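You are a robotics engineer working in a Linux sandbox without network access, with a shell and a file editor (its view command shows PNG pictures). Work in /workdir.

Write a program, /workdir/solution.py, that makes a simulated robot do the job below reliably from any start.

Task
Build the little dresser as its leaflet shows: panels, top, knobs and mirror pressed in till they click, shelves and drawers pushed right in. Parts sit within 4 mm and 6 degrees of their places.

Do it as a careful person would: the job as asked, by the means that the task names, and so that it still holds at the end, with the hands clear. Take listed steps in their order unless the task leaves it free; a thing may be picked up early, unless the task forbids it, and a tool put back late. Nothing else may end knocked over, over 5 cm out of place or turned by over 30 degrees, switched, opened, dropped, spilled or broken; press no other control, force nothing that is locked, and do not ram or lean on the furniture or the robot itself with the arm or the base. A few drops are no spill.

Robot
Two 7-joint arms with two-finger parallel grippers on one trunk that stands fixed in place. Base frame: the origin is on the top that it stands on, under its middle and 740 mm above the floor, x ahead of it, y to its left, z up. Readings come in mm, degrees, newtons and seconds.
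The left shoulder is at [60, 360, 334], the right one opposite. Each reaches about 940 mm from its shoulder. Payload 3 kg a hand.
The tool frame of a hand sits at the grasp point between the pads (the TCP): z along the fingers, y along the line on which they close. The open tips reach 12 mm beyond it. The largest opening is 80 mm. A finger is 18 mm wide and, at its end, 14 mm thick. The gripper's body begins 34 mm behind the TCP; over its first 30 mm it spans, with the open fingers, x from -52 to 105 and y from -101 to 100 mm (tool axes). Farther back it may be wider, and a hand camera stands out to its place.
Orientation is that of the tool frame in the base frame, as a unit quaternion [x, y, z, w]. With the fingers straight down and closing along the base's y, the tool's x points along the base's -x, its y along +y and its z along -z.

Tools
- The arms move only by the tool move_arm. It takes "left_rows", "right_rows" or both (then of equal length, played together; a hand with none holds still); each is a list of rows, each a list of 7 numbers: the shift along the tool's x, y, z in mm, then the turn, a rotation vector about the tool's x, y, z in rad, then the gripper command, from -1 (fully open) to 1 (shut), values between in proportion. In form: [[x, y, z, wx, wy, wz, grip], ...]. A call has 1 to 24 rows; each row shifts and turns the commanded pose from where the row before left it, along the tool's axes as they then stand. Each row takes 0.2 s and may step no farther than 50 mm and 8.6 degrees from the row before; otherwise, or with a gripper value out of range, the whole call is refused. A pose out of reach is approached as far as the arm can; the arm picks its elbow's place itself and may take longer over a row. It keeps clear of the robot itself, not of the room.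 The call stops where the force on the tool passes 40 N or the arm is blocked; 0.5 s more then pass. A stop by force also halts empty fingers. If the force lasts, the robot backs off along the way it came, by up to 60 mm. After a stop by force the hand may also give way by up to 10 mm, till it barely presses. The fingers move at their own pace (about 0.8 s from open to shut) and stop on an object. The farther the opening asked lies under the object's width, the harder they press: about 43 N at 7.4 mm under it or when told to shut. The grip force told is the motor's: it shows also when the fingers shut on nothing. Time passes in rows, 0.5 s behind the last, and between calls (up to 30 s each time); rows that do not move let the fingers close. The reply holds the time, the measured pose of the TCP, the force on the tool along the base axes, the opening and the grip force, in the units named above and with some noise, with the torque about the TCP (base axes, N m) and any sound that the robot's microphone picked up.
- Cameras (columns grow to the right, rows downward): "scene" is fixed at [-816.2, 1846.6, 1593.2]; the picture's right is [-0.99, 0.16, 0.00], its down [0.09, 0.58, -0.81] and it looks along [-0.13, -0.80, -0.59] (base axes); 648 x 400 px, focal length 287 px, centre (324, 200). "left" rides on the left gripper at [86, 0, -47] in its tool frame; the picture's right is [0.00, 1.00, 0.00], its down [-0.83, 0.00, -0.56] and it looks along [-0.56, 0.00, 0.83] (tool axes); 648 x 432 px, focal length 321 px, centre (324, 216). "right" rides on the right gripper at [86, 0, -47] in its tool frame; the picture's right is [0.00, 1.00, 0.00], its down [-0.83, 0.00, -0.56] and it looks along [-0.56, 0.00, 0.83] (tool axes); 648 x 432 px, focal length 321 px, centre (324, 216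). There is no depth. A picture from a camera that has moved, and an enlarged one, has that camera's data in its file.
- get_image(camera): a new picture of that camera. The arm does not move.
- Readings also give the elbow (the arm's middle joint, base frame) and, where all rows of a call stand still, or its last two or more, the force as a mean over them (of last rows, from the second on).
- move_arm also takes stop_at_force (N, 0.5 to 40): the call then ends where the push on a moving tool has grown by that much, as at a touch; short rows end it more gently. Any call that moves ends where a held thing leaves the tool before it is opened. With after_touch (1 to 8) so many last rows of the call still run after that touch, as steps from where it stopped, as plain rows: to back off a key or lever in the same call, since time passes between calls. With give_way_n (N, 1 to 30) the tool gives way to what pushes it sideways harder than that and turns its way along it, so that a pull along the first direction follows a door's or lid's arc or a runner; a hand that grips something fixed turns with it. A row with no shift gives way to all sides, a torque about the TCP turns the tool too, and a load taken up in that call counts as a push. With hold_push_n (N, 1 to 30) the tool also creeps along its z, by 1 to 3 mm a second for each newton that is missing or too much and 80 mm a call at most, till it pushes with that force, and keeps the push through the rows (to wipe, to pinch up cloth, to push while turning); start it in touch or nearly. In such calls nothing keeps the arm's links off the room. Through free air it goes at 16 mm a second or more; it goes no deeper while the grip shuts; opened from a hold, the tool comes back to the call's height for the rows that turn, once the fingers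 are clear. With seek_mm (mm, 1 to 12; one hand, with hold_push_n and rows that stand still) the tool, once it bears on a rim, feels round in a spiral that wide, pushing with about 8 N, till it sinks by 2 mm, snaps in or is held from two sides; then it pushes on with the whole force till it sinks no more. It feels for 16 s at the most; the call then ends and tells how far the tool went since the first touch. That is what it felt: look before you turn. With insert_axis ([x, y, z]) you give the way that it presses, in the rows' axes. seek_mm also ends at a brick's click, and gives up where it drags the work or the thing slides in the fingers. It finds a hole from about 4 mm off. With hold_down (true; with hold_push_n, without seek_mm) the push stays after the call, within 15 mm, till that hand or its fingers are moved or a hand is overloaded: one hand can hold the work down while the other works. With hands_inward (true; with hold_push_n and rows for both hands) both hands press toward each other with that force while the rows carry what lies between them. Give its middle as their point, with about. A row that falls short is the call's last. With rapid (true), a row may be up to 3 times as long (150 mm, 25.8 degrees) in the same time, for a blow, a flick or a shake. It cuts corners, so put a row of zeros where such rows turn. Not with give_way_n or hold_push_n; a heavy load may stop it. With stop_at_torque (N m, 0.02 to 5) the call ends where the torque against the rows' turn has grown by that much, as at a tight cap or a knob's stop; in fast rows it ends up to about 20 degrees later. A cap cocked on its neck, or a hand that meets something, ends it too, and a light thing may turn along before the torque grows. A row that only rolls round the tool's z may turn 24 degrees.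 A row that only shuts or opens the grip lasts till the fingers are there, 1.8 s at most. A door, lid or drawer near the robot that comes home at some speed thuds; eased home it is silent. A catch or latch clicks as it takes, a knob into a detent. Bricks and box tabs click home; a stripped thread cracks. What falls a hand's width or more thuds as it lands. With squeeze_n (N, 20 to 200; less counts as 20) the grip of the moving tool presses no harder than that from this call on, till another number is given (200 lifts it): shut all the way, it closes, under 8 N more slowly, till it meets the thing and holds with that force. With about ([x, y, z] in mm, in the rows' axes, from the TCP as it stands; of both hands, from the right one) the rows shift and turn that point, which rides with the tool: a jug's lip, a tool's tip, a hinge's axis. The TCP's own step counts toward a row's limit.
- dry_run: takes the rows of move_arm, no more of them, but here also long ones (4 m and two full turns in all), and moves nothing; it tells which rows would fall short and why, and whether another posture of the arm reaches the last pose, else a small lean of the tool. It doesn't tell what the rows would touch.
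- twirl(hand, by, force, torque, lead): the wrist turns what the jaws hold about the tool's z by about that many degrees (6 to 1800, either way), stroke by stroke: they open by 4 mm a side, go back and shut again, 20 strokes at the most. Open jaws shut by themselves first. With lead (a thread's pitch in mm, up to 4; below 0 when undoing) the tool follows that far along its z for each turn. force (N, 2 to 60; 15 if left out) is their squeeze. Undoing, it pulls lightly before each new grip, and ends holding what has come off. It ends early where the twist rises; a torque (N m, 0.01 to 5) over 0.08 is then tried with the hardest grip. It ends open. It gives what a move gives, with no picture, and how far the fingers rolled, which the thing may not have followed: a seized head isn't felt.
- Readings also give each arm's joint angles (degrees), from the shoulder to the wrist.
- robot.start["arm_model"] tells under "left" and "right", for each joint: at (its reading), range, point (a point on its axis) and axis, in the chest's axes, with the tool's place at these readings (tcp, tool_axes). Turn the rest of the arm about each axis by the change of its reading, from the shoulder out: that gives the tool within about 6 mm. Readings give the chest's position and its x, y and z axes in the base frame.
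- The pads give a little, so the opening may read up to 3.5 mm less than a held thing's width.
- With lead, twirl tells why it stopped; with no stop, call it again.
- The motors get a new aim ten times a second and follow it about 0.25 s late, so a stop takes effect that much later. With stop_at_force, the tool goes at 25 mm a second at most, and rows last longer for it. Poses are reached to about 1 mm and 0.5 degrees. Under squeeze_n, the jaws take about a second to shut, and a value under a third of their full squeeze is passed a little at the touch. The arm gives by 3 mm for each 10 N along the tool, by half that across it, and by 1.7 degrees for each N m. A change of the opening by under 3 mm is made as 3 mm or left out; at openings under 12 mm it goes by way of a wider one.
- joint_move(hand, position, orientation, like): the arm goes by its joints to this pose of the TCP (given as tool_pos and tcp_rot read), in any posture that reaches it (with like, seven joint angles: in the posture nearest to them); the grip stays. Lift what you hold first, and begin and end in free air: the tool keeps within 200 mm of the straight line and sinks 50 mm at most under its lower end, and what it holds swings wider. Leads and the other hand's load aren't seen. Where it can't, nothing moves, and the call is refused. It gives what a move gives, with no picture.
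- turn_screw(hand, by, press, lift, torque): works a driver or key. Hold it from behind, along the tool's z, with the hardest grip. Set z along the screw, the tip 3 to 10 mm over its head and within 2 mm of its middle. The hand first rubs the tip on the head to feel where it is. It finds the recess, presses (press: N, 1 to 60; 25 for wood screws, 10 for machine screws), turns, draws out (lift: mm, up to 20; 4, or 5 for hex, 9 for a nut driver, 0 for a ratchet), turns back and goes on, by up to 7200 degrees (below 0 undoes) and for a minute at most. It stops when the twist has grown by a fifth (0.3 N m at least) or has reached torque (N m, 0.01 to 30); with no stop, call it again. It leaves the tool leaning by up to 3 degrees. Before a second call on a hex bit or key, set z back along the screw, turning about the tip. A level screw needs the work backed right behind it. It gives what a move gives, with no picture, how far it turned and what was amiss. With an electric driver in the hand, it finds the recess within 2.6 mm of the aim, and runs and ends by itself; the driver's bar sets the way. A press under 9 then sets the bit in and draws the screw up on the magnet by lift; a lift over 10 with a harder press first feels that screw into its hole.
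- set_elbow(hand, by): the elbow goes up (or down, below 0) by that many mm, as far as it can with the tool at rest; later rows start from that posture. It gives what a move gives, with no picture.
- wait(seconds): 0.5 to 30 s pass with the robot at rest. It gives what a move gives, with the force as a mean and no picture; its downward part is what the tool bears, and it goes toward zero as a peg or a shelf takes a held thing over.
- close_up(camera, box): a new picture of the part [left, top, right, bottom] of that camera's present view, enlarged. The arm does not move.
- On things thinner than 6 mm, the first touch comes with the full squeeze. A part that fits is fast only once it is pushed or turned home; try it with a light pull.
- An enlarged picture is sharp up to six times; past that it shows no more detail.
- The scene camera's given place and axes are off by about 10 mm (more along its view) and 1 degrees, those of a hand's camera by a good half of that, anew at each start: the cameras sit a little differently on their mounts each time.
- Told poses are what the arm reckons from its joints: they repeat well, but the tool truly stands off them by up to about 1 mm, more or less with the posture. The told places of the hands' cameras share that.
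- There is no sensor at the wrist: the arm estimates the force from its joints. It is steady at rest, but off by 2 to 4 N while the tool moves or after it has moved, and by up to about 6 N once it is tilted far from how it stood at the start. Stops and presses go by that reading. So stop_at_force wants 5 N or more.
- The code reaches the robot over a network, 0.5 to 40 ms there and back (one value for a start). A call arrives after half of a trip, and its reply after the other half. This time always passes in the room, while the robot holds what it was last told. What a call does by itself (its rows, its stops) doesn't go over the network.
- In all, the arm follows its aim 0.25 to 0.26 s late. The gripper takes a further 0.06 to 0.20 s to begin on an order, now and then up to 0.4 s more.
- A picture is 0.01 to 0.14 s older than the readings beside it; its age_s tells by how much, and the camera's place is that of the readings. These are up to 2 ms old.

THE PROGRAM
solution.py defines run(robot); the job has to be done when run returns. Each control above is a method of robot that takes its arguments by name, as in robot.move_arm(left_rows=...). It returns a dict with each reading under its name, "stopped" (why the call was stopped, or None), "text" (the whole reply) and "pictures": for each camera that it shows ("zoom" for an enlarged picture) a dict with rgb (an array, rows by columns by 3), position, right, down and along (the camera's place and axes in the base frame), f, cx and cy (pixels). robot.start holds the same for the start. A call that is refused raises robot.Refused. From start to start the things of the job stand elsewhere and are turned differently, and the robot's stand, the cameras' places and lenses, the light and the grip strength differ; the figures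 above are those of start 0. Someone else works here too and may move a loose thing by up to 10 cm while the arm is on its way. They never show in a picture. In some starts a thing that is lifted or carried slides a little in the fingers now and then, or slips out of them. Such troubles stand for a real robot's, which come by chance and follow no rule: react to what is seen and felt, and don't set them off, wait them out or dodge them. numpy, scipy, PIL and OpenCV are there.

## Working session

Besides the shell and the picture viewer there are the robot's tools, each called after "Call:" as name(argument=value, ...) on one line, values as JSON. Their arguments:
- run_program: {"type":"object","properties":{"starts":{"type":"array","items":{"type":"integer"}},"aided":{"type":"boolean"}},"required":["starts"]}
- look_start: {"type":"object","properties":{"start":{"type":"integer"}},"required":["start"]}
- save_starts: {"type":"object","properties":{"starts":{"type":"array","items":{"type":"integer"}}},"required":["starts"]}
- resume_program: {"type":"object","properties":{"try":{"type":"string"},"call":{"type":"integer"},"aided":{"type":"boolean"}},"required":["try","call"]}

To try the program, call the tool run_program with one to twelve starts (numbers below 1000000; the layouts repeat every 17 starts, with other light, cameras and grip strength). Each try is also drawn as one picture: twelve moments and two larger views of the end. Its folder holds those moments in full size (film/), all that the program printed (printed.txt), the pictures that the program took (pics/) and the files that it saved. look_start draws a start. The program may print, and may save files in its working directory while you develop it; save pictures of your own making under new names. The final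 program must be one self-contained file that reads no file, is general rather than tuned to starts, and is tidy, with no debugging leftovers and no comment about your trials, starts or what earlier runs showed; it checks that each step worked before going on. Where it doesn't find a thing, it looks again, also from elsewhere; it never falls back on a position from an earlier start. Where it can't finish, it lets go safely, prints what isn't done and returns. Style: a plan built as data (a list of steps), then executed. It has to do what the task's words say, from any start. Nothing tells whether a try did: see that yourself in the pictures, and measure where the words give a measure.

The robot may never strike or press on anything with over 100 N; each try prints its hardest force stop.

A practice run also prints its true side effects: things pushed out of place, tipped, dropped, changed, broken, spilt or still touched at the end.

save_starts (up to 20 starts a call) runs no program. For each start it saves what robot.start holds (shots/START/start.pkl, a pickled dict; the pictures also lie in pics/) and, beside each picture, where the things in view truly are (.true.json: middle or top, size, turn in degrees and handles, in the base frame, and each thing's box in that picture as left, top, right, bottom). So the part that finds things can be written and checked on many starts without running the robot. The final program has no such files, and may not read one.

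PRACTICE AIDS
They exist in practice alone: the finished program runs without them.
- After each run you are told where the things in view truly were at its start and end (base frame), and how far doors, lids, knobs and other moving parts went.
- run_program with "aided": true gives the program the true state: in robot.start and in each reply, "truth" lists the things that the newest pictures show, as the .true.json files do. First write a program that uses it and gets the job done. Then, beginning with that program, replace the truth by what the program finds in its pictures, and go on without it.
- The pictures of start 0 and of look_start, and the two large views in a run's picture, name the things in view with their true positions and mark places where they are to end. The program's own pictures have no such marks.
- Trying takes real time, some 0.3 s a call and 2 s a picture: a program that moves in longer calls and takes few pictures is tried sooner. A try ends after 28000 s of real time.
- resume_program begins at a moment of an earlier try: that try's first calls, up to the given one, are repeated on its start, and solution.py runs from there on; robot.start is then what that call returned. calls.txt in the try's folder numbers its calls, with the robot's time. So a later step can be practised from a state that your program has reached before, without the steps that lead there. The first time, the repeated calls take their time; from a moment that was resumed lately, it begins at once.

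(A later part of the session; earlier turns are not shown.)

```bash
cd /workdir && cat src/hand.py
```

```text
# ---------------------------------------------------------------- moving a hand

def skin_balls(bodies, spacing, radius=0.0):
    points = np.vstack([np.empty((0, 3))] + [apply(T, shape.skin(spacing)) for shape, T in bodies])
    points = points[np.unique(np.rint(1.5 * points / spacing), axis=0, return_index=True)[1]] if radius else points
    return np.c_[points, np.full(len(points), radius)]


class Hand:
    """One arm with its gripper and its camera."""

    def __init__(self, cell, name):
        self.cell, self.robot, self.room, self.name = cell, cell.robot, cell.room, name
        start = cell.reading
        self.arm = Arm(start["arm_model"][name], start["chest position"], start["chest axes"])
        self.aim, self.opening, self.mount = self.T, 80.0, np.eye(4)
        self.rest = np.radians([0, -50, 0, 115, 0, 110, 0])
        self.rng = np.random.default_rng(1)
        picture = start["pictures"].get(name) or self.robot.get_image(camera=name)["pictures"][name]
        self.lens = View(picture, told_pose(picture))
        self.camera, self.tint = inv(self.T) @ self.lens.told, None

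    def read(self, key):
        return np.array(self.cell.reading[f"{self.name}_{key}"], float)

    @property
    def T(self):
        return pose(self.read("tool_pos"), Rot.from_quat(self.read("tcp_rot")).as_matrix())

    @property
    def q(self):
        return np.radians(self.read("joint angles"))

    @property
    def width(self):
        return float(self.read("grip_width"))

    @property
    def held(self):
        return next((thing for thing in self.room.things if thing.parent is self), None)

    @property
    def other(self):
        return next(hand for hand in self.cell.hands if hand is not self)

    # -- pictures

    def look(self, points=None, border=12.0):
        """A picture: the whole, or enlarged to show the points with a border (mm) round them."""
        size, eye, zoom = self.lens.size, self.T @ self.camera @ self.mount, 1.0
        if points is not None:
            pixels = self.lens.project(points, eye)
            pad = border * self.lens.f / np.linalg.norm(points - eye[:3, 3], axis=1).min()
            low, high = np.clip([pixels.min(0) - pad, pixels.max(0) + pad], 0, size)
            zoom = min(6.0, (size / np.maximum(high - low, 1)).min())
        if zoom < 1.15:
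            picture = self.robot.get_image(camera=self.name)["pictures"][self.name]
        else:
            extent = np.ceil(size[1] / zoom / 2) * np.array([2 * size[0] / size[1], 2])
            corner = np.clip((low + high - extent) // 2, 0, size - extent)
            picture = self.robot.close_up(camera=self.name, box=np.r_[corner, corner + extent].astype(int).tolist())["pictures"]["zoom"]
        told = told_pose(picture)
        told[:3, 3] = self.T[:3, 3] - told[:3, :3] @ inv(self.camera)[:3, 3]
        fingers = [(FINGER, self.T @ turn("z", a) @ shift(y=self.width / 2)) for a in (0, 180)]
        return View(picture, told, self.mount, fingers, self.tint)

    def overlook(self, x, y, height):
        """Brings the camera over a place on the table, looking down. Tells whether it could."""
        options = []
        for yaw, aside in itertools.product((90, 270, 0, 180), (0, 0.25)):
            eye = shift(x, y) @ turn("z", yaw) @ turn("x", 180 + np.degrees(aside)) @ shift(z=-height)
            T = eye @ inv(self.camera)
            if len(options) < 2 and self.fits([T, T], self.opening, load=self.room.riders(self), margin=25) > 0:
                options += [(cost + 8 * aside + (yaw % 180 == 0), q, T) for cost, q in self.postures([T], self.room.riders(self))[:1]]
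        if options:
            cost, q, T = min(options, key=lambda option: option[0])
            self.enter([T], [(cost, q)])
        return bool(options)

    # -- straight moves

    def rows(self, poses):
        steps = [inv(A) @ B for A, B in zip([self.aim] + poses, poses)]
        return [[*step[:3, 3].tolist(), *Rot.from_matrix(step[:3, :3]).as_rotvec().tolist(), 1 - self.opening / 40] for step in steps]

    def move(self, *poses, step=40.0, angle=8.0, **options):
        """Straight through the poses. Tells whether the way was free."""
        poses = trace([self.aim, *poses], step, angle)[1:]
        for k in range(0, len(poses), 24):
            reply = self.cell.call("move_arm", **{self.name + "_rows": self.rows(poses[k:k + 24])}, **options)
            self.aim = self.T if reply["stopped"] else poses[k:k + 24][-1]
            if reply["stopped"]:
                return False
        return True

    def glide(self, *poses, **options):
        """A move that has to get through."""
        if not self.move(*poses, **options) or np.linalg.norm((self.T - poses[-1])[:3, 3]) > 8:
            self.aim = self.T
            raise Trouble(f"the {self.name} hand did not get where it should")

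    def can_follow(self, poses):
        return "every row is in reach" in self.robot.dry_run(**{self.name + "_rows": self.rows(poses)})["text"]

    def settle(self, goal, tip=np.eye(4), tolerance=0.3):
        """Corrects the aim till the frame tip, which rides on the tool, reads as it should."""
        for _ in range(5):
            error = untwist(inv(self.T @ tip) @ goal @ tip)
            if np.abs(error).max() < tolerance:
                break
            self.move(self.aim @ tip @ twist(error) @ inv(tip), step=6)

    def open(self, opening, **options):
        self.opening = float(np.clip(opening, 0, 80))
        self.move(self.aim, **options)

    # -- clearance

    def body(self, q, load):
        """The balls round the arm, from the upper arm out, and those round the hand and its load."""
        T, *links = self.arm.links(q)
        return *links, placed(T, ROUGH_BALLS), placed(T, load)

    def elbow_room(self, q, load, neighbour):
        """For postures q, the least gap between the arm's own parts, and to the balls neighbour."""
        upper, lower, wrist, hand, load = self.body(q, load)
        end = np.concatenate([wrist, hand, load], 1)
        arm, fixed = np.concatenate([upper[:, 2:], lower, wrist, hand], 1), np.vstack([MAST, self.other.arm.column])
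        gaps = [ball_gap(np.concatenate([wrist, hand], 1), self.arm.column), ball_gap(end, upper), ball_gap(lower, self.arm.column) + 15,
                ball_gap(np.concatenate([hand[:, :-3], load], 1), lower) + 10, ball_gap(arm, fixed) - 12,
                ball_gap(load, np.vstack([fixed, self.arm.column])) + 20, ball_gap(np.concatenate([arm, load], 1), neighbour) - 30]
        return np.min(gaps, 0)

    def neighbour(self, q=None):
        other = self.other
        balls = other.body((other.q if q is None else q)[None], skin_balls(self.room.riders(other), 40, 15))
        return np.concatenate(balls, 1)[0]

    def fits(self, poses, opening, near=(), load=(), skip=(), margin=2.0):
        """What the hand and its load have to spare along the poses: they may come right up to the things near, and keep margin from others."""
        poses = trace(poses, 12, 5)
        balls = placed(poses, np.vstack([HAND_BALLS, finger_balls(opening)]))
        far = self.room.bodies([self, *near, *skip])
        close = [(t.shape, t.T) for t in self.room.things if any(t.rides_on(n) for n in near) and not any(t.rides_on(s) for s in skip)]
        spare = min(self.room.gap(balls, far, lift=margin - 1).min() - margin, self.room.gap(balls, close, False).min() + 0.5)
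        if len(load) and spare > 0:
            spare = min(spare, self.room.gap(placed(poses, skin_balls(load, 15)), far, lift=60).min() - margin / 2)
        return spare

    def follow(self, ways, seeds, load=(), skip=(), beside=None):
        """For ways (n, k, 4, 4): which of them the arm can follow from which first postures, and at what cost."""
        arm, which = self.arm, np.repeat(np.arange(len(ways)), seeds)
        q = self.rng.uniform(arm.lo, arm.hi, (len(which), 7))
        q[:, 0] = np.arctan2(*(ways[which, -1, :2, 3] - arm.points[0, :2]).T[::-1]) * arm.axes[0, 2] + self.rng.uniform(-1.3, 1.3, len(q))
        q[0] = self.q
        q, good = arm.solve(ways[which, -1], q, 28, 0.3)
        kept = np.flatnonzero(good)[np.unique(np.c_[which, np.rint(q / 0.2)][good], axis=0, return_index=True)[1]]
        which, way = which[kept], q[kept, None]
        for k in range(ways.shape[1])[-2::-1]:
            if len(which):
                q, good = arm.solve(ways[which, k], way[:, 0], 6)
                good &= (np.abs(q - way[:, 0]).max(1) < 0.6) & (arm.slack(q) > 4)
                which, way = which[good], np.concatenate([q[:, None], way], 1)[good]
        if not len(which):
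            return []
        bodies, load = self.room.bodies([self, *skip]), skin_balls(load, 40, 10)
        neighbour = self.neighbour(self.other.rest if beside is None else beside)
        spare = [np.minimum(self.room.gap(np.concatenate(arm.links(q)[2:], 1), bodies) - 8, self.elbow_room(q, load, neighbour) - 10)
                 for q in np.array_split(way.reshape(-1, 7), 1 + way.size // 3000)]
        spare, slack, first = np.concatenate(spare).reshape(len(way), -1).min(1), arm.slack(way).min(1), way[:, 0]
        cost = 20 / (spare.clip(0, 30) + 8) + 20 / slack.clip(1, 30) + 0.15 * np.abs(first - self.q).sum(1) + 0.3 * np.abs(first[:, 2])
        return [(which[k], cost[k], first[k]) for k in np.argsort(cost) if spare[k] > 0 and slack[k] > 4]

    def postures(self, poses, load=(), skip=(), beside=None):
        """(cost, posture) for those postures at the first pose from which the arm can follow the others, best first."""
        return [(cost, q) for _, cost, q in self.follow(np.array([trace(poses, 40, 10)]), 48, load, skip, beside)]

    def screen(self, places, way, opening, skip):
        """For a way of the tool, given in each of the frames places: the cost of following it, or infinity."""
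        ways, costs = places[:, None] @ np.array(way), np.full(len(places), np.inf)
        balls, bodies, kept = np.vstack([HAND_BALLS, finger_balls(opening)[::3]]), self.room.bodies([self, *skip]), np.arange(len(places))
        kept = kept[(np.linalg.norm(ways[:, :, :3, 3] - 300 * ways[:, :, :3, 2] - self.arm.points[0], axis=2) < 800).all(1)]
        for k in np.argsort(ways[0, :, 2, 3]):
            kept = np.concatenate([some[self.room.gap(placed(ways[some, k], balls), bodies, lift=5) > 3] for some in np.array_split(kept, 8)])
        for k, cost, _ in self.follow(ways[kept], 4, skip=skip)[::-1] if len(kept) else []:
            costs[kept[k]] = cost
        return costs

    # -- moves by the joints

    def route(self, goal, margin):
        """Postures that lead to goal, with straight and free lines in joint space between them."""
        arm, ends = self.arm, np.array([self.q, goal])
        load, bodies, neighbour = skin_balls(self.room.riders(self), 30, 8), self.room.bodies([self]), self.neighbour()

        def clearance(q):
            balls = np.concatenate(self.body(q, load)[1:], 1)
            spare = np.minimum(self.room.gap(balls, bodies), self.elbow_room(q, load, neighbour))
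            if self.held and self.held.name == "plinth":
                spare = np.minimum(spare, 1000 * ((arm.chain(q)[0] @ self.held.local)[:, 2, 2] - 0.88))
            return spare

        def free(a, b):
            q = np.linspace(a, b, 2 + int(np.abs(b - a).max() / 0.035))
            eased = at_ends - 3 + 60 * np.abs(q[:, None] - ends).max(2)
            return (clearance(q) >= np.minimum(margin, eased.min(1))).all()

        at_ends, T = clearance(ends), arm.chain(ends)[0]
        if free(*ends):
            return ends
        raised = [arm.solve(shift(z=z) @ T, ends)[0] for z in (60, 140, 250)]
        blends = self.rng.uniform(size=(400, 7))
        blends = blends * raised[2][0] + (1 - blends) * raised[2][1] + self.rng.normal(size=(400, 7)) * self.rng.uniform(0.1, 1, (400, 1))
        nodes = np.vstack(raised + [blends.clip(arm.lo + 0.15, arm.hi - 0.15)])
        nodes = np.vstack([ends, nodes[(clearance(nodes) > margin) & (arm.slack(nodes) > 5)][:70]])
        length = np.linalg.norm((nodes[:, None] - nodes) * (2, 2, 1.5, 1.5, 0.7, 0.7, 0.4), axis=2) ** 1.2 + 0.5
        checked = set()
        for _ in range(250):
            distance, before = dijkstra(length, indices=1, return_predecessors=True)
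            if not np.isfinite(distance[0]):
                break
            path = [0]
            while path[-1] != 1:
                path.append(before[path[-1]])
            for a, b in zip(path, path[1:]):
                if (a, b) not in checked and not free(nodes[a], nodes[b]):
                    length[a, b] = length[b, a] = 0
                    break
                checked.add((a, b))
            else:
                return nodes[path]
        return None

    def travel(self, goal):
        """Through free air to a posture, in hops so short that the robot takes them straight."""
        for margin in (30, 30, 18, 18):
            route = self.route(goal, margin)
            if route is not None and all(self.hop(q) for a, b in zip(route, route[1:]) for q in
                                         np.linspace(a, b, 2 + int(np.abs(b - a) @ (1, 1, 1, 1, 0.5, 0.5, 0.1) / 1.3))[1:]):
                return
            self.other.park()
        raise Trouble(f"the {self.name} arm found no free way")

    def hop(self, q):
        """To a posture nearby: by the joints or, where the robot will not do that, by rows along the same way."""
        poses = list(self.arm.chain(np.linspace(self.q, q, 9))[0][1:])
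        try:
            reply = self.cell.call("joint_move", hand=self.name, position=poses[-1][:3, 3].tolist(),
                                   orientation=Rot.from_matrix(poses[-1][:3, :3]).as_quat().tolist(), like=np.degrees(q).tolist())
            self.aim = self.T if reply["stopped"] else poses[-1]
        except self.robot.Refused:
            if not self.can_follow(poses):
                return False
            self.glide(*poses)
            return np.abs(self.q - q).max() < 0.4
        if reply["stopped"]:
            raise Trouble(f"the {self.name} arm was stopped on its way")
        return True

    def park(self):
        if np.abs(self.q - self.rest)[:6].max() > 0.3 and not self.cell.parking:
            self.cell.parking = True
            try:
                self.travel(np.r_[self.rest[:6], self.q[6]])
            finally:
                self.cell.parking = False

    def enter(self, poses, postures=None, **conditions):
        """Goes to the first of the poses, in a posture from which the robot will follow the others."""
        if postures is None:
            postures = self.postures(poses, self.room.riders(self), **conditions)
        for _, q in postures[:3]:
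            if ball_gap(np.concatenate(self.body(q[None], np.empty((0, 4))), 1), self.neighbour())[0] < 150 and "beside" not in conditions:
                self.other.park()
            self.travel(q)
            self.move(poses[0])
            if len(poses) < 2 or self.can_follow(poses[1:]):
                return
        raise Trouble(f"the {self.name} arm does not reach")


class Cell:
    """The robot with its two hands, its latest readings, and the room."""

    def __init__(self, robot):
        self.robot, self.reading, self.room, self.parking, self.sounds = robot, robot.start, Room(), False, []
        self.hands = [Hand(self, name) for name in ("left", "right")]

    def call(self, control, **arguments):
        self.reading = getattr(self.robot, control)(**arguments)
        self.sounds += [line for line in self.reading["text"].splitlines() if line.startswith("heard")]
        return self.reading
```

```bash
cd /workdir && sed -n 1,310p src/job.py
```

```text
# ---------------------------------------------------------------- how the parts are held

# T: the tool in the part's frame. short: how far from home the fingers have to let go of the part; None if it cannot be seated so.
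Grip = namedtuple("Grip", "T width opening cost short")
# entry: how far the part goes into its seat. clear: the height over the seat from which it is brought in.
Kind = namedtuple("Kind", "grips entry clear turns clicks")
# seat: the pose in the dresser, for a place in it. check: what else has to hold there.
Spot = namedtuple("Spot", "T seat cost check", defaults=(None, 0.0, lambda: True))
Option = namedtuple("Option", "cost hand grip postures spot")


def pinches(at, closings, leans, width, opening, cost=0.0, short=None, rest=HERE):
    """Grips from the +z of the frame rest, either way round. They close along its y turned by closings, and lean about that line."""
    return [Grip(inv(rest) @ shift(*at) @ turn("z", closing) @ turn("y", lean) @ DOWN @ turn("z", flip), width, opening, cost + abs(lean) / 15, short)
            for closing in closings for lean in leans for flip in (0, 180)]


def boss_grips():
    """The top is seated only with the camera behind it, from where that sees the dresser."""
    return [grip._replace(short=0 if grip.T[1, 0] > 0 else None) for grip in pinches((0, 24, 28), [90], LEANS, 46, 62)]


def top_grips():
    rims = [((x, y, 25), 0) for x in (0, -40, 40) for y in (-52.5, 52.5) if x or y < 0] + [((x, 0, 25), 90) for x in (-66.5, 66.5)]
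    return boss_grips() + [grip for at, closing in rims for grip in pinches(at, [closing], [0], 3, 14, 4)]


def drawer_grips():
    """By the front, to seat a drawer that stands on its back; by a side wall, aslant, to stand it so; by any wall, to move it."""
    grips = [grip for x in (0, -25, 25) for grip in pinches((x, 18.5, 5), [0], [0], 37, 52, abs(x) / 10, 10.5)]
    for x in (-50, 50):
        for z, lean in ((-34, 45), (-44, 45), (-40, 38), (-32, 52)):
            grips += pinches((x, 28, z), [90], [lean], 3, 18, abs(lean - 45) / 15 - lean / 15)
        for y in (0, -18, 25):
            grips += pinches((x, y, 27), [90], (0, -15, 15), 3, 16, 1 + abs(y) / 20, rest=LYING_DRAWER)
    for x, (y, width) in itertools.product((0, -25, 25), ((42.8, 3), (-42, 5))):
        grips += pinches((x, y, 28), [0], (0, -15, 15), width, 17, 1.5 + abs(x) / 20, rest=LYING_DRAWER)
    return grips


def knob_grips():
    """Along its axis or aslant, to seat a knob; from any side, to get a lying one out of a tight place."""
    grips = pinches((0, 0, 15), (0, 90, 45, 135), [0], 16, 28, short=0)
    for lean, z in ((45, 14.3), (52, 14), (60, 13.3)):
        grips += pinches((0, 8.2, z), [90], [lean], 16, 26, -2, 2)
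    grips += pinches((0, 8.2, -1), [90], [135], 16, 26, -6)
    for closing, lean, aside in itertools.product(range(0, 180, 15), (0, -20, 20), (0, -5, 5)):
        square = closing % 90 == 0
        at = apply(turn("z", closing), (aside, 0, 14.5 + abs(lean) / 8))
        grips += pinches(at, [closing], [lean], 19, 27 if closing == 90 else 32, 1 + abs(aside) / 4 + (closing != 90) + 2 * (not square), rest=LYING_KNOB)
    return grips


LEANS = (0, -15, 15, -30, 30, -42, 42)
PANEL_GRIPS = pinches((0, 0, 104), [0], [0], 5, 18, short=0) + pinches((0, 0, 116), [0], LEANS, 5, 18, 0.7, 0)
TIP_GRIPS = [Grip(shift(0, 23, 169) @ turn("x", lean) @ DOWN @ turn("z", -90), 46, 58, 0, None) for lean in (48, 40)]
KINDS = {
    "back": Kind(PANEL_GRIPS, 9, 70, (0, 180), True),
    "side": Kind(PANEL_GRIPS, 9, 150, (0, 180), True),
    "top": Kind(top_grips(), 8, 95, (0,), True),
    "shelf": Kind([grip for x, z in ((0, 76), (0, 82), (-30, 82), (30, 82)) for grip in pinches((x, 0, z), [0], LEANS, 4, 16, abs(x) / 15 + z / 8 - 9.5, 0)],
                  88, 150, (0, 180), False),
    "drawer": Kind(drawer_grips(), 84, 150, (0,), False),
    "knob": Kind(knob_grips(), 8, 70, range(0, 360, 30), True),
    "mirror": Kind([grip for x, z in ((0, 62), (0, 72), (-16, 67), (16, 67))
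                    for grip in pinches((x, 0, z), [0], LEANS + (-55, 55), 6, 18, abs(x) / 4 + z / 14 - 4.4, 0)],
                   12, 80, (0, 180), True),
    "knob block": Kind([grip for y in (0, -25, 25, -50, 50) for grip in pinches((0, y, 17), [90], LEANS[:3], 40, 50, abs(y) / 25)], 0, 0, (), False)}


def tipped(angle):
    """The dresser tipped about the lower edge of its back. Where it leans too far to wedge, that edge slides forward to save room."""
    return shift(y=np.interp(angle, (60, 90), (54, -54))) @ turn("x", -angle) @ shift(y=-54)


def tipping(start, end):
    """The dresser's poses while it is tipped from one angle to another, as a function of the first."""
    return lambda T: [shift(z=1.5 * (a != end)) @ T @ inv(tipped(start)) @ tipped(a) for a in np.linspace(start, end, 10)[1:]]


def lifting(height):
    return lambda T: [shift(z=height) @ T]


class Planner(Scout):
    """Chooses hands, grips and places."""

    def __init__(self, robot):
        super().__init__(robot)
        self.grips, self.failures, self.homes, self.latest, self.origin = {}, [], {}, None, None

    @contextmanager
    def supposing(self, part, T, parent=None):
        was = part.local, part.parent
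        part.put(T, parent)
        try:
            yield
        finally:
            part.local, part.parent = was

    def load(self, part, grip):
        return [(shape, inv(grip.T) @ T) for shape, T in self.room.riders(part)]

    def lift(self, part):
        return lifting(70 if part.root is part else 155)

    def pick_way(self, part, grip, motion):
        """Tool poses: for the last look, at the grip, and on with the part."""
        return [part.T @ grip.T @ shift(z=-90)] + [T @ grip.T for T in [part.T] + motion(part.T)]

    def lead(self, part, spot, height):
        """The part's pose at a height over its spot. A side keeps off the back panel till it is nearly down."""
        T = spot.T if spot.seat is None else self.dresser.T @ spot.seat
        return shift(*(-6 * (part.name == "side" and height > 12) * self.dresser.T[:3, 1])) @ shift(z=height) @ T

    def place_way(self, part, grip, spot):
        """Tool poses: over the spot, where the fingers let go, and away."""
        heights = (70, 0) if spot.seat is None else (KINDS[part.name].clear, grip.short)
        way = [self.lead(part, spot, height) @ grip.T for height in heights]
        return way + [way[-1] @ shift(z=-70)]

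    def pickup(self, hand, part, grip, motion, lets_go=False):
        """The option of taking a part with this hand and grip, if there is one."""
        way = self.pick_way(part, grip, motion)
        way += [way[-1] @ shift(z=-105)] * lets_go
        if min(T[2, 3] + 20 for T in way) < 0 or way[0][2, 2] > -0.2:
            return None
        spare = hand.fits(way[:2], grip.opening, [part.root])
        spare = spare > 0 and min(spare, hand.fits(way[1:], grip.opening, [part.root], skip=[part]))
        postures = spare > 0 and hand.postures(way, self.load(part, grip), [part] * lets_go)
        return Option(grip.cost + postures[0][0] + 1 / (spare + 1), hand, grip, postures, None) if postures else None

    def placing(self, pick, part, spot):
        """The option pick, continued to a spot, if that can be done."""
        way, load = self.place_way(part, pick.grip, spot), self.load(part, pick.grip)
        if way[0][2, 2] > -0.2:
            return None
        near = [] if spot.seat is None else [self.dresser]
        spare = pick.hand.fits(way[:2], pick.grip.opening, near, load, [part])
        spare = spare > 0 and min(spare, pick.hand.fits(way[1:], pick.grip.opening, near, skip=[part]))
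        postures = spare > 0 and pick.hand.postures(way, load, [part])
        return pick._replace(cost=pick.cost + postures[0][0] + spot.cost + 1 / (spare + 1), spot=spot) if postures else None

    def grips_of(self, part):
        """The grips on a part, the cheapest first. The dresser is taken by its top or, without that, by its back."""
        if part is not self.dresser:
            return sorted(KINDS[part.name].grips, key=lambda grip: grip.cost + 3 * self.failures.count((part, id(grip))))
        fitted = {thing.name: thing.local for thing in self.room.things if thing.parent is part and thing.fitted}
        name, grips = ("top", boss_grips()) if "top" in fitted else ("back", PANEL_GRIPS)
        return [grip._replace(T=fitted[name] @ grip.T, short=None) for grip in grips if name in fitted]

    def picks(self, part, grips):
        """The ways of taking a part, or the one in which it is held."""
        if part.parent in self.hands:
            return [Option(0, part.parent, self.grips[part.parent]._replace(T=inv(part.local)), None, None)]
        return filter(None, (self.pickup(hand, part, grip, self.lift(part)) for grip in grips for hand in self.hands))

    def transfer(self, part, spots, enough=99):
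        """The best option of getting a part to one of the spots in one grip; the search ends with enough spots that will do."""
        found, picks = [], None
        for spot in spots:
            if picks is None:
                ending = spot.T if spot.seat is None else self.dresser.T @ spot.seat
                grips = [grip for grip in self.grips_of(part) if (ending @ grip.T)[2, 2] < -0.2 and (spot.seat is None or grip.short is not None)]
                picks = self.picks(part, grips)
            picks, these = itertools.tee(picks)
            options, tried = [], 0
            for tried, pick in enumerate(itertools.islice(these, 12), 1):
                if pick.grip.cost + spot.cost + 3.5 > min((option.cost for option in found + options), default=np.inf):
                    break
                if spot.seat is None or pick.grip.short is not None:
                    options += filter(None, [self.placing(pick, part, spot)])
            if options and spot.check():
                found.append(min(options, key=lambda option: option.cost))
            if len(found) >= enough or not tried:
                break
        return min(found, key=lambda option: option.cost, default=None)

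    def seats(self, name, seat):
        """The spots in which a part may fill a seat. A knob's is wherever its drawer has settled."""
        holes = [drawer.local @ shift(y=18.5) for drawer in self.all("drawer") if drawer.fitted and name == "knob"]
        seat = next((hole for hole in holes if apart(hole, seat) < 8), seat)
        return [Spot(None, seat @ turn("z", a)) for a in KINDS[name].turns]

    def free_spots(self, part, rest, outline, rating, check):
        """Spots where a part may be set down as rest has it, with bare table under the points outline; the best rated first."""
        x, y, yaw = np.mgrid[40:620:20, -560:960:20, 0:360:15].reshape(3, -1)
        ground, spare = self.room.ground([part, *self.hands]), np.full(len(x), 45.0)
        c, s = np.cos(np.radians(yaw)), np.sin(np.radians(yaw))
        for u, v in outline:
            spare = np.minimum(spare, ground(np.c_[x + c * u - s * v, y + s * u + c * v, 0 * c]))
            x, y, yaw, c, s, spare = (values[spare > 7] for values in (x, y, yaw, c, s, spare))
        places = np.tile(HERE, (len(x), 1, 1))
        places[:, :2] = np.transpose([[c, -s, 0 * c, x], [s, c, 0 * c, y]], (2, 0, 1))
        costs = rating(places @ rest) + 25 / spare if len(x) else spare
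        for _ in range(60):
            if not np.isfinite(costs).any():
                return
            k = costs.argmin()
            yield Spot(places[k] @ rest, None, costs[k], lambda T=places[k] @ rest: self.holds_with(part, T, check))
            costs[(np.hypot(x - x[k], y - y[k]) < 45) & (np.abs((yaw - yaw[k] + 180) % 360 - 180) < 25)] += 3
            costs[k] = np.inf

    def holds_with(self, part, T, check):
        with self.supposing(part, T):
            return bool(check())

    def stages(self, part, rest, check):
        """Spots where a part can be set down to be gripped anew."""
        def rating(places):
            places = places[:, :2, 3]
            handy = np.min([((np.linalg.norm(places - hand.arm.points[0, :2], axis=1) - 520) / 130) ** 2 for hand in self.hands], 0)
            return handy + np.linalg.norm(places - part.T[:2, 3], axis=1) / 300 + np.linalg.norm(places - self.dresser.T[:2, 3], axis=1) / 400
        outline = apply(rest, self.room.whole(part).skin(25))[:, :2]
        return self.free_spots(part, rest, np.unique(outline.round(-1), axis=0), rating, check)

    def push_option(self, part):
        """The best way to set the closed fingertips on a part."""
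        head = {"drawer": (0, 18.5, 0), "top": (0, 0, 12)}.get(part.name, (0, 0, part.shape.boxes[:, 1, 2].max()))
        grips = pinches(np.add(head, (0, 0, 14)), (0, 90), [0], 0, 0)
        options = list(filter(None, (self.pickup(hand, part, grip, lambda T: []) for hand in self.hands for grip in grips)))
        if not options:
            raise Cramped(f"no hand gets at the {part.name}")
        return min(options, key=lambda option: option.cost)

    def tip_option(self, start, end):
        options = [self.pickup(hand, self.dresser, grip, tipping(start, end), True) for hand in self.hands for grip in TIP_GRIPS]
        return min(filter(None, options), key=lambda option: option.cost, default=None)

    def sites(self):
        """Spots where the dresser can be laid on its back, with all its seats in reach."""
        def rating(places):
            way = [tipped(a) @ TIP_GRIPS[0].T for a in range(0, 91, 15)]
            way = [way[0] @ shift(z=-90), *way, way[-1] @ shift(z=-90)]
            middles = (places @ tipped(90) @ shift(z=80))[:, :2, 3]
            handy = np.min([((np.linalg.norm(middles - hand.arm.points[0, :2], axis=1) - 480) / 130) ** 2 for hand in self.hands], 0)
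            return handy + np.min([hand.screen(places, way, 58, [self.dresser]) for hand in self.hands], 0)
        outline = list(itertools.product(np.linspace(-68, 68, 6), np.linspace(-56, 120, 9)))
        return self.free_spots(self.dresser, HERE, outline, rating, self.workable)

    def workable(self):
        """Whether the dresser can be laid down where it stands, and be filled there."""
        arc = [self.dresser.T @ tipped(a) for a in (0, 30, 60, 70, 80, 90)]
        if self.room.gap(placed(arc, skin_balls(self.room.riders(self.dresser), 20)), self.room.bodies([self.dresser]), lift=50).min() < 6:
            return False
        if not self.tip_option(0, 90):
            return False
        with self.supposing(self.dresser, arc[-1]):
            near = [part for part in self.loose("shelf") + self.loose("drawer") if apart(part.T, arc[-1] @ shift(z=80)) < 300]
            return all(any(self.picks(part, self.grips_of(part))) for part in near) \
                and all(self.reachable(step.part, step.seat) for step in PLAN if step.part in ("shelf", "drawer", "knob"))

    def loose(self, name):
        return [part for part in self.all(name) if not part.fitted]

    def reachable(self, name, seat):
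        """Whether some hand can put a part of this kind into a seat, even one that it had to take lying down."""
        part = self.loose(name)[0]
        if name == "shelf":
            return self.transfer(part, self.seats(name, seat), 1)
        picks = [Option(0, hand, grip, None, None) for grip in KINDS[name].grips if grip.short for hand in self.hands]
        return any(self.placing(pick, part, spot) for pick in picks for spot in self.seats(name, seat))

    def next_move(self, part, seat):
        """The option that seats a part or, failing that, brings it a step nearer to that."""
        seating = lambda enough=1: self.transfer(part, self.seats(part.name, seat), enough)
        raising = lambda enough=1: self.transfer(part, self.stages(part, STANDING_DRAWER, seating), enough)
        aslant = lambda: any(self.picks(part, [grip for grip in self.grips_of(part) if 0.5 < -grip.T[2, 2] < 0.9]))
        if part.name == "drawer":
            return seating(99) or raising(2) or self.transfer(part, self.stages(part, LYING_DRAWER, aslant), 2)
        rest = {"top": HERE, "knob": LYING_KNOB}.get(part.name)
        return seating(99) or rest is not None and self.transfer(part, self.stages(part, rest, seating), 1)

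    def clearings(self, part, seat):
        """(option, thing) for moving a thing that keeps the hands from a part or from its seat."""
        if part.parent in self.hands or self.room.tall:
            return
        block, takeable = self.all("knob block")[0], lambda: any(self.picks(part, self.grips_of(part)))
        if apart(part.T, block.T) < 150 and not takeable():
            places = [self.homes.get(block, block.T) @ shift(x, y) for x, y in ((-36, 0), (36, 0), (-25, -25), (25, 25), (-25, 25), (25, -25))]
            bare = lambda: self.room.gap(placed([block.T], skin_balls([(KNOB_BLOCK, HERE)], 8)), self.room.bodies([block]), lift=50)[0] > 2
            spots = [Spot(T, None, 0, lambda T=T: self.holds_with(block, T, lambda: bare() and takeable())) for T in places]
            yield self.transfer(block, spots, 1), block
        if self.dresser.T[2, 2] > 0.9:
            seating = lambda: self.transfer(part, self.seats(part.name, seat), 1)
            yield self.transfer(self.dresser, itertools.islice(self.stages(self.dresser, HERE, seating), 20), 1), self.dresser


# ---------------------------------------------------------------- building

class Builder(Planner):
    """Carries the steps out."""

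    # -- taking and setting down

    def grasp(self, option, part, motion):
        """Looks at a part once more and grips it, in a posture from which it can be moved as motion says."""
        hand, grip = option.hand, option.grip
        self.failures.append((part, id(grip)))
        hand.enter(self.pick_way(part, grip, motion), option.postures)
        hand.open(grip.opening)
        view = hand.look(self.room.corners(part), 20)
        self.measure(part.root, [view])
        if part.root is not part and not self.adjust(part, view, (0.7, 0.4, 0.3, 0.4, 0.3, 0.3)):
            raise Missing(part)
        T = part.T
        hand.glide(T @ grip.T @ shift(z=-28))
        hand.settle(T @ grip.T @ shift(z=-28))
```

```bash
cd /workdir && sed -n 311,614p src/job.py; cat src/main.py x0.py e1.py off.py
```

```text
        hand.glide(hand.aim @ shift(z=28), step=5, stop_at_force=10)
        hand.open(0)
        log("grip", part.name, hand.name, hand.width, untwist(inv(T @ grip.T) @ hand.T))
        if not abs(hand.width - grip.width) < 5.5 or hand.width < 1.2:
            self.let_go(hand, grip.opening)
            raise Trouble(f"the {part.name} is not between the fingers")
        off = untwist(inv(T @ grip.T) @ hand.T) * (1, 0, 1, 0, 1, 0)
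        part.local, part.parent, self.grips[hand] = inv(grip.T @ twist(off)), hand, grip
        self.origin = T[:2, 3]
        self.failures.pop()

    def check_hold(self, hand):
        part = hand.held
        if hand.width < max(1.2, self.grips[hand].width - 8):
            log("LOST", part.name, hand.width, self.sounds[-2:])
            part.put(part.T)
            raise Missing(part, self.origin, (self.origin + part.T[:2, 3]) / 2)

    def regard(self, hand, view=None):
        """Corrects how the part lies in the fingers. Tells whether that is much as before."""
        self.check_hold(hand)
        part, before = hand.held, hand.held.local
        shape, others = self.room.whole(part), self.around(part)
        def fits(view, tries):
            return [Fit(shape, hand.T @ turn("y", a) @ before, [view], (slide, 0.3, slide * (slide > 2 or not shape.round), 0.4, swing, 0.4),
                        others, inv(before) @ turn("y", -61)) for a, slide, swing in tries]
        view = view or hand.look(self.room.corners(part), 20)
        fit = max(fits(view, [(0, 1.5, 1.5), (0, 6, 4)]), key=lambda fit: fit.weight - (0.08 if shape.round else 0.02) * (fit.spread[0] > 2))
        if fit.score < 0.58:
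            fit = max([fit, *fits(hand.look(), [(a, 7, 4) for a in range(-80, 81, 10)])], key=lambda other: other.weight + 0.08 * (other is fit))
        log("in hand", part.name, fit.score, untwist(inv(hand.T) @ fit.T @ inv(before)))
        if fit.score > 0.45:
            part.put(fit.T, hand)
        return np.abs(untwist(part.local @ inv(before))).max() < 6

    def verify_hold(self, hand, view=None):
        if not self.regard(hand, view):
            raise Trouble(f"the {hand.held.name} has slid in the fingers")

    def let_go(self, hand, opening):
        hand.aim = hand.T
        hand.open(opening)
        hand.glide(hand.aim @ shift(z=-25), step=10)
        hand.glide(hand.aim @ shift(z=-45))

    def set_down(self, hand, part, spot):
        hand.glide(shift(z=30) @ spot.T @ inv(part.local), stop_at_force=12)
        self.verify_hold(hand)
        hand.settle(shift(z=12) @ spot.T @ inv(part.local), part.local)
        hand.move(shift(z=-12.5) @ hand.aim, step=3, stop_at_force=10)
        self.check_hold(hand)
        log("set down", untwist(inv(spot.T) @ part.T))
        if part.T[2, 3] - spot.T[2, 3] > 3:
            raise Trouble(f"the {part.name} does not come down on the table")
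        part.put(shift(*(part.T - spot.T)[:2, 3]) @ spot.T)
        self.let_go(hand, self.grips[hand].opening)
        view = hand.look(self.room.corners(part), 20)
        if part.name == "knob":
            fit = self.knob_at(self.room.corners(part).mean(0), view, self.around(part))
            log("knob now", fit.score, untwist(inv(part.T) @ fit.T))
            part.put(fit.T if fit.score > 0.42 else part.T)
        self.measure(part, [view])

    # -- fitting

    def press(self, hand, most, deepest):
        """Down in small steps till it clicks, bears with most newtons, or the TCP is at deepest. Tells whether it clicked."""
        heard = len(self.sounds)
        while hand.read("ft_force")[2] - self.tare < most and hand.T[2, 3] > deepest and hand.T[2, 3] - hand.aim[2, 3] < 16:
            hand.move(shift(z=-1.5) @ hand.aim)
            log("  press", hand.T[2, 3] - deepest, hand.read("ft_force")[2] - self.tare, self.sounds[heard:])
            if self.clicked(heard):
                break
        hand.move(hand.T)
        return self.clicked(heard)

    def clicked(self, since):
        return any("snap" in sound for sound in self.sounds[since:])

    def insert(self, hand, part, spot):
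        """Lines a part up with its seat by sight, feels it in, and presses it home or as far as the fingers can go."""
        kind, grip, dresser = KINDS[part.name], self.grips[hand], self.dresser
        tool = lambda height: self.lead(part, spot, height) @ inv(part.local)
        height = lambda: (part.T - self.lead(part, spot, 0))[2, 3]
        far = hand.look(self.room.corners(dresser))
        self.measure(dresser, [far])
        self.verify_hold(hand)
        for attempt in range(4):
            hand.glide(tool(kind.entry + 22))
            near = hand.look(np.vstack([self.room.corners(part), apply(self.lead(part, spot, 0), part.shape.boxes.reshape(-1, 3))]), 25)
            self.verify_hold(hand, near)
            self.measure(dresser, [near] if attempt else [far, near], 1.5)
            hand.glide(tool(max(kind.entry + 3.1, 12.1 * (part.name == "side"))), step=10)
            hand.glide(tool(kind.entry + 2.5), step=3)
            hand.settle(tool(kind.entry + 2.5), part.local @ shift(z=-min(kind.entry, 12) * (part.name != "shelf") - 77 * (part.name == "drawer")))
            self.tare, heard = hand.read("ft_force")[2], len(self.sounds)
            descend = lambda to, step, force: hand.move(shift(z=to - height()) @ hand.aim, step=step, stop_at_force=force)
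            free = descend(max(kind.entry - 6, grip.short), 2, 8)
            log("entered", free, height(), hand.read("ft_force"))
            if height() > kind.entry - 3 and (attempt or part.name == "knob"):
                hand.move(hand.aim, hand.aim, hold_push_n=10, seek_mm=4, insert_axis=(-hand.aim[2, :3]).tolist())
                hand.aim = hand.T
                log("seek", height(), self.reading["stopped"])
            if height() < kind.entry - 3:
                break
            hand.glide(shift(z=10) @ hand.aim, step=5)
        else:
            raise Trouble(f"the {part.name} does not find its seat")
        for force in (8, 16):
            if height() > grip.short + 4 and descend(grip.short + 3, 5, force):
                break
        if grip.short:
            descend(grip.short, 2, 10)
        elif not self.clicked(heard):
            self.press(hand, 36 if kind.clicks else 9, hand.T[2, 3] - height() - 6)
        log("in", height(), self.sounds[heard:])
        if height() > grip.short + 4:
            hand.glide(tool(kind.entry + 22), step=8)
            raise Trouble(f"the {part.name} jams")
        part.fitted = self.clicked(heard) if kind.clicks else not grip.short
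        part.put(self.lead(part, spot, 0 if part.fitted else max(height(), 0)), dresser)
        self.let_go(hand, grip.opening)

    def push_home(self, part, seat):
        """Presses a part that is in its seat with the closed fingertips."""
        kind, option, dresser = KINDS[part.name], self.push_option(part), self.dresser
        hand, way = option.hand, self.pick_way(part, option.grip, lambda T: [])
        hand.open(0)
        hand.enter(way, option.postures)
        view = hand.look(self.room.corners(dresser))
        self.measure(dresser, [view])
        self.adjust(part, view, (1, 1, 1 if kind.clicks else 5, 0.5, 0.5, 0.5))
        home = shift(z=(dresser.T @ seat - part.T)[2, 3]) @ part.T
        tool = home @ option.grip.T @ shift(z=2)
        hand.glide(shift(z=25) @ tool)
        self.tare, heard = hand.read("ft_force")[2], len(self.sounds)
        hand.move(tool, step=3, stop_at_force=8)
        if not self.clicked(heard):
            self.press(hand, 36 if kind.clicks else 7, tool[2, 3] - 5)
        above = (hand.T - tool)[2, 3]
        log("pushed", above, self.sounds[heard:])
        part.fitted = abs(above) < (2 if self.clicked(heard) or not kind.clicks else 0.8)
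        hand.glide(way[0])
        if not part.fitted:
            raise Trouble(f"the {part.name} is not home")
        part.put(home, dresser)
        self.adjust(part, hand.look(self.room.corners(part)), (1, 1, 0, 0.3, 0.3, 0.5))

    def carry(self, option, part):
        hand, self.latest = option.hand, part
        log("carry", part.name, hand.name, option.cost, untwist(option.grip.T), option.spot.seat is None and untwist(option.spot.T))
        if hand.held is not part:
            lift = self.lift(part)
            self.grasp(option, part, lift)
            hand.glide(*lift(hand.aim))
            self.check_hold(hand)
        for _ in range(3):
            way = self.place_way(part, option.grip._replace(T=inv(part.local)), option.spot)
            postures = hand.postures(way, self.room.riders(hand))
            if postures:
                break
        hand.enter(way, postures)
        self.check_hold(hand)
        if option.spot.seat is None:
            self.set_down(hand, part, option.spot)
        else:
            self.insert(hand, part, option.spot)

    # -- the steps

    def fit(self, name, seat):
        """Gets a loose part of this kind into its seat; if need be by way of places on the table, or after moving the dresser."""
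        for _ in range(7):
            if any(part.fitted and apart(part.local, seat) < 8 for part in self.all(name)):
                return
            parts = sorted(self.loose(name), key=lambda part: (part.parent not in (self.dresser, *self.hands), part is not self.latest, self.hardship(part)))
            if parts[0].parent is self.dresser:
                self.push_home(parts[0], seat)
                continue
            moves = itertools.chain(((self.next_move(part, seat), part) for part in parts), self.clearings(parts[0], seat))
            option, part = next((move for move in moves if move[0]), (None, None))
            if not option:
                break
            if part.name == "knob block":
                self.homes.setdefault(part, part.T)
            self.carry(option, part)
        raise Cramped(f"no grip gets the {name} to its place")

    def hardship(self, part):
        """How hard a part is to take."""
        return min((pick.cost for pick in itertools.islice(self.picks(part, self.grips_of(part)), 2)), default=np.inf)

    def make_room(self):
        if self.dresser.parent or not self.workable():
            option = self.transfer(self.dresser, self.sites(), 2)
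            if not option:
                raise Cramped("there is no room to lay the dresser down")
            self.carry(option, self.dresser)

    def tidy(self):
        """Puts back what was moved out of the way."""
        for thing in list(self.homes):
            option = self.transfer(thing, [Spot(self.homes[thing])])
            if option:
                self.carry(option, thing)
            del self.homes[thing]

    def tip(self, end):
        """Tips the dresser to an angle, also from half way."""
        dresser = self.dresser
        start = np.degrees(np.arctan2(-dresser.T[2, 1], dresser.T[2, 2]))
        if not dresser.parent:
            if abs(start - end) < 10:
                return
            option = self.tip_option(start, end)
            if not option:
                raise Cramped("no hand can tip the dresser")
            self.grasp(option, dresser, tipping(start, end))
        hand = dresser.parent
        hand.glide(*[T @ inv(dresser.local) for T in tipping(start, end)(dresser.T)], step=8, angle=5, stop_at_force=22)
        self.check_hold(hand)
        dresser.put(level(dresser.T @ inv(tipped(end))) @ tipped(end))
        log("tipped", hand.read("ft_force"))
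        self.let_go(hand, self.grips[hand].opening)
        self.measure(dresser, [self.overlook(self.room.corners(dresser).mean(0)[:2], 480).look(self.room.corners(dresser), 30)])

    def stand_clear(self):
        for hand in self.hands:
            hand.park()

    # -- when something goes wrong

    def back_off(self):
        """Takes the hands away from whatever they are close to."""
        for hand in self.hands:
            hand.aim = hand.T
            if hand.held:
                self.regard(hand)
            if hand.held is not self.dresser and hand.fits([hand.T] * 2, hand.opening, load=self.room.riders(hand), margin=25) < 0:
                hand.move(shift(z=70) @ hand.T if hand.held else hand.T @ shift(z=-70), step=15, stop_at_force=20)

    def attempt(self, step):
        """Does a step, and after a setback finds out how things stand and tries again. Tells whether it is done."""
        self.room.assume(True)
        lost = None
        for trial in range(7):
            try:
                if trial:
                    self.back_off()
                if lost:
                    self.find_again(lost.thing, *lost.places)
                    lost = None
                step.action(self)
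                return True
            except (Trouble, self.robot.Refused) as trouble:
                print(f"{step.words}: {trouble}")
                log("TROUBLE", trouble)
                lost = trouble if isinstance(trouble, Missing) else lost
                if isinstance(trouble, Cramped):
                    if not self.room.tall:
                        break
                    self.room.assume(False)
        return False

    def give_up(self):
        """Lowers whatever the hands hold till it rests, lets go and stands clear."""
        for hand in self.hands:
            part, hand.aim = hand.held, hand.T
            if part:
                with suppress(Trouble, self.robot.Refused):
                    rest = shift(*-part.T[:2, 3], -self.room.corners(part)[:, 2].min()) @ part.T
                    option = self.transfer(part, self.stages(part, rest, lambda: True), 1)
                    if option:
                        hand.enter(self.place_way(part, option.grip, option.spot))
                hand.move(shift(z=-self.room.corners(part)[:, 2].min() - 2) @ hand.aim, step=10, stop_at_force=8)
                part.put(part.T)
                with suppress(Trouble):
                    self.let_go(hand, self.grips[hand].opening)
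        with suppress(Trouble, self.robot.Refused):
            self.back_off()
            self.stand_clear()


Step = namedtuple("Step", "words action part seat", defaults=(None, None))
FLOORS = (18, 60.7, 102.7)


def fitting(words, part, seat):
    return Step(words, lambda builder: builder.fit(part, seat), part, seat)


PLAN = [Step("find the kit", Builder.survey),
        fitting("press the back panel in", "back", shift(0, 44, 18)),
        *[fitting(f"press the {which} side in", "side", shift(x, -3, 18) @ turn("z", 90)) for which, x in (("left", -59), ("right", 59))],
        fitting("press the top on", "top", shift(z=140)),
        Step("stand the dresser where there is room", Builder.make_room),
        Step("lay it on its back", lambda builder: builder.tip(90)),
        *[fitting(f"slide shelf {k + 1} in", "shelf", shift(0, 41, z) @ turn("x", 90)) for k, z in enumerate((58.9, 100.9))],
        *[fitting(f"push drawer {k + 1} in", "drawer", shift(0, -52, z + 0.5) @ turn("x", 90)) for k, z in enumerate(FLOORS)],
        *[fitting(f"press knob {k + 1} in", "knob", shift(0, -52, z + 18.8) @ turn("x", 90)) for k, z in enumerate(FLOORS)],
        Step("put back what was in the way", Builder.tidy),
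        Step("stand the dresser up", lambda builder: builder.tip(0)),
        fitting("press the mirror in", "mirror", shift(0, 24, 168)),
        Step("stand clear", Builder.stand_clear)]


def run(robot):
    builder = Builder(robot)
    for k, step in enumerate(PLAN):
        if not builder.attempt(step):
            builder.give_up()
            print("Not done:", "; ".join(step.words for step in PLAN[k:]))
            return
    print("The dresser is built.")
# ---- experiment helpers
import pickle,time
np.set_printoptions(precision=2,suppress=True,linewidth=200)
def st(h,tag=''):
    l=h.cell.reading
    extra=[x for x in l['text'].split('\n') if not any(x.startswith(p) for p in('left','right','chest','head','clock','stops so'))]
    print(tag,l['clock'],h.T[:3,3],'F',h.read('ft_force'),'M',h.read('moment'),'w',h.width,[e[:60] for e in extra])
def keep(v,tag): pickle.dump({k:x for k,x in v.__dict__.items() if k not in('tone','blinds')}|{'blinds':[(s.boxes,T) for s,T in v.blinds]},open(tag+'.pkl','wb')); return v
CAMERA=pose((86,0,-47),np.array([[0,1,0],[-0.8265,0,-0.563],[-0.563,0,0.8265]]).T)
def watch(h,target,dist,az,el):
    a,e=np.radians([az,el]); al=np.array([np.cos(a)*np.cos(e),np.sin(a)*np.cos(e),-np.sin(e)]); rt=np.array([np.sin(a),-np.cos(a),0])
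    o=[]
    for roll in (0,90,180,270):
        T=pose(np.array(target)-dist*al,np.array([rt,np.cross(al,rt),al]).T)@turn('z',roll)@inv(CAMERA); T[:3,:3]=Rot.from_matrix(T[:3,:3]).as_matrix()
        if h.fits([T,T],h.opening,margin=20)>0: o+=[(c+(roll>0),q,T) for c,q in h.postures([T],beside=h.other.q)[:1]]
    if not o: print('cannot watch'); return False
    c,q,T=min(o,key=lambda x:x[0]); h.enter([T],[(c,q)],beside=1); return True
_call=Cell.call
def _c(s,control,**kw):
    try:
        r=_call(s,control,**kw)
        if r['stopped']: log('  STOP',r['clock'],r['stopped'][:130].replace('the readings are from after the stop',''),kw.get('stop_at_force'),*[x for h in s.hands if h.name+'_rows' in kw for x in (np.degrees(h.q),untwist(h.T),h.read('ft_force'))])
        odd=[x for x in r['text'].split('\n') if not any(x.startswith(p) for p in('left','right','chest','head','clock','stop','heard: snap'))]
        if odd and control!='joint_move': log('  TEXT',r['clock'],[x[:150] for x in odd])
        return r
    except s.robot.Refused as e:
        print('REFUSED',control,str(e)[:200],{k:np.round(v,2).tolist() if k!='hand' else v for k,v in kw.items() if 'rows' not in k},[np.round(np.degrees(h.q)).tolist() for h in s.hands]); raise
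Cell.call=_c
def fmt(x):
    if isinstance(x,(float,np.floating)): return f'{x:.2f}'
    if isinstance(x,np.ndarray): return '['+' '.join(f'{v:.1f}' for v in x.ravel())+']'
    return str(x)
LOG=[]
def log(*a): LOG.append(' '.join(map(fmt,a)))
NPIC=[0]; _look=Hand.look
def _l(s,*a,**k):
    v=_look(s,*a,**k); NPIC[0]+=1; v.model=[(t.name,t.T) for t in s.room.things[2:]]; keep(v,f'v{NPIC[0]:03d}'); log('  pic',NPIC[0]); return v
Hand.look=_l
def dump(b,f):
    ts=b.room.things; ix=lambda p:None if p is None else p.name if isinstance(p,Hand) else ts.index(p)
    pickle.dump(dict(things=[(t.name,t.local,ix(t.parent),t.fitted) for t in ts],remote=b.room.remote,hands=[(h.mount,h.tint,h.camera,h.opening,h.aim) for h in b.hands],clock=b.reading['clock'],reading={k:v for k,v in b.reading.items() if k not in('pictures','truth')}),open(f,'wb'))
def restore(b,f):
    d=pickle.load(open(f,'rb')); b.room.remote=d['remote'] if 'remote' in d else 150.*(d['clutter'][...,0]<=0); b.room.assume(True)
    for n,T,p,fi in d['things'][2:]: b.add(n,T).fitted=fi
    for t,(n,T,p,fi) in zip(b.room.things,d['things']): t.parent=None if p is None else b.room.things[p] if isinstance(p,int) else b.hands[p=='right']
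    b.dresser=b.all('plinth')[0]
    for h,x in zip(b.hands,d['hands']): h.mount,h.tint,h.camera,h.opening,h.aim=x
    return d
import os,json,traceback,signal
def _alarm(*a): raise RuntimeError('too slow')
def run(robot):
    cfg=json.load(open('/workdir/cfg.json')); b=Builder(robot); first=0; k=-1
    if robot.start['clock']>1: first=cfg['step']; restore(b,cfg['state'])
    try:
        for k,step in list(enumerate(PLAN))[first:cfg.get('last',99)+1]:
            try: signal.signal(signal.SIGALRM,_alarm); signal.alarm(900)
            except ValueError: pass
            t=time.process_time(); log('==',k,step.words); ok=b.attempt(step); dump(b,f'state{k+1}.pkl'); log('done',k,ok,'clock',b.reading['clock'],'cpu',time.process_time()-t); flush()
            if not ok: print('FAILED',k); b.give_up(); break
        if os.path.exists('/workdir/exp.py'): exec(open('/workdir/exp.py').read(),globals()|{'b':b})
    except Trouble as e: log('TROUBLE',e); print('TROUBLE',k,e)
    except Exception: print(traceback.format_exc()[-900:])
    try: signal.alarm(0)
    except ValueError: pass
    flush()
def flush(): open('log.txt','w').write('\n'.join(LOG))
import pickle,time
exec(''.join(open(f'/workdir/src/{n}.py').read() for n in('head','kit','kin','edge','see','hand','stock','job'))+open('/workdir/x0.py').read()+open('/workdir/dbg.py').read())
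class Fake:
    class Refused(Exception): pass
    def __init__(s,n): s.start=pickle.load(open(f'/workdir/shots/{n}/start.pkl','rb'))
exec(open('/workdir/tw.py').read())
```

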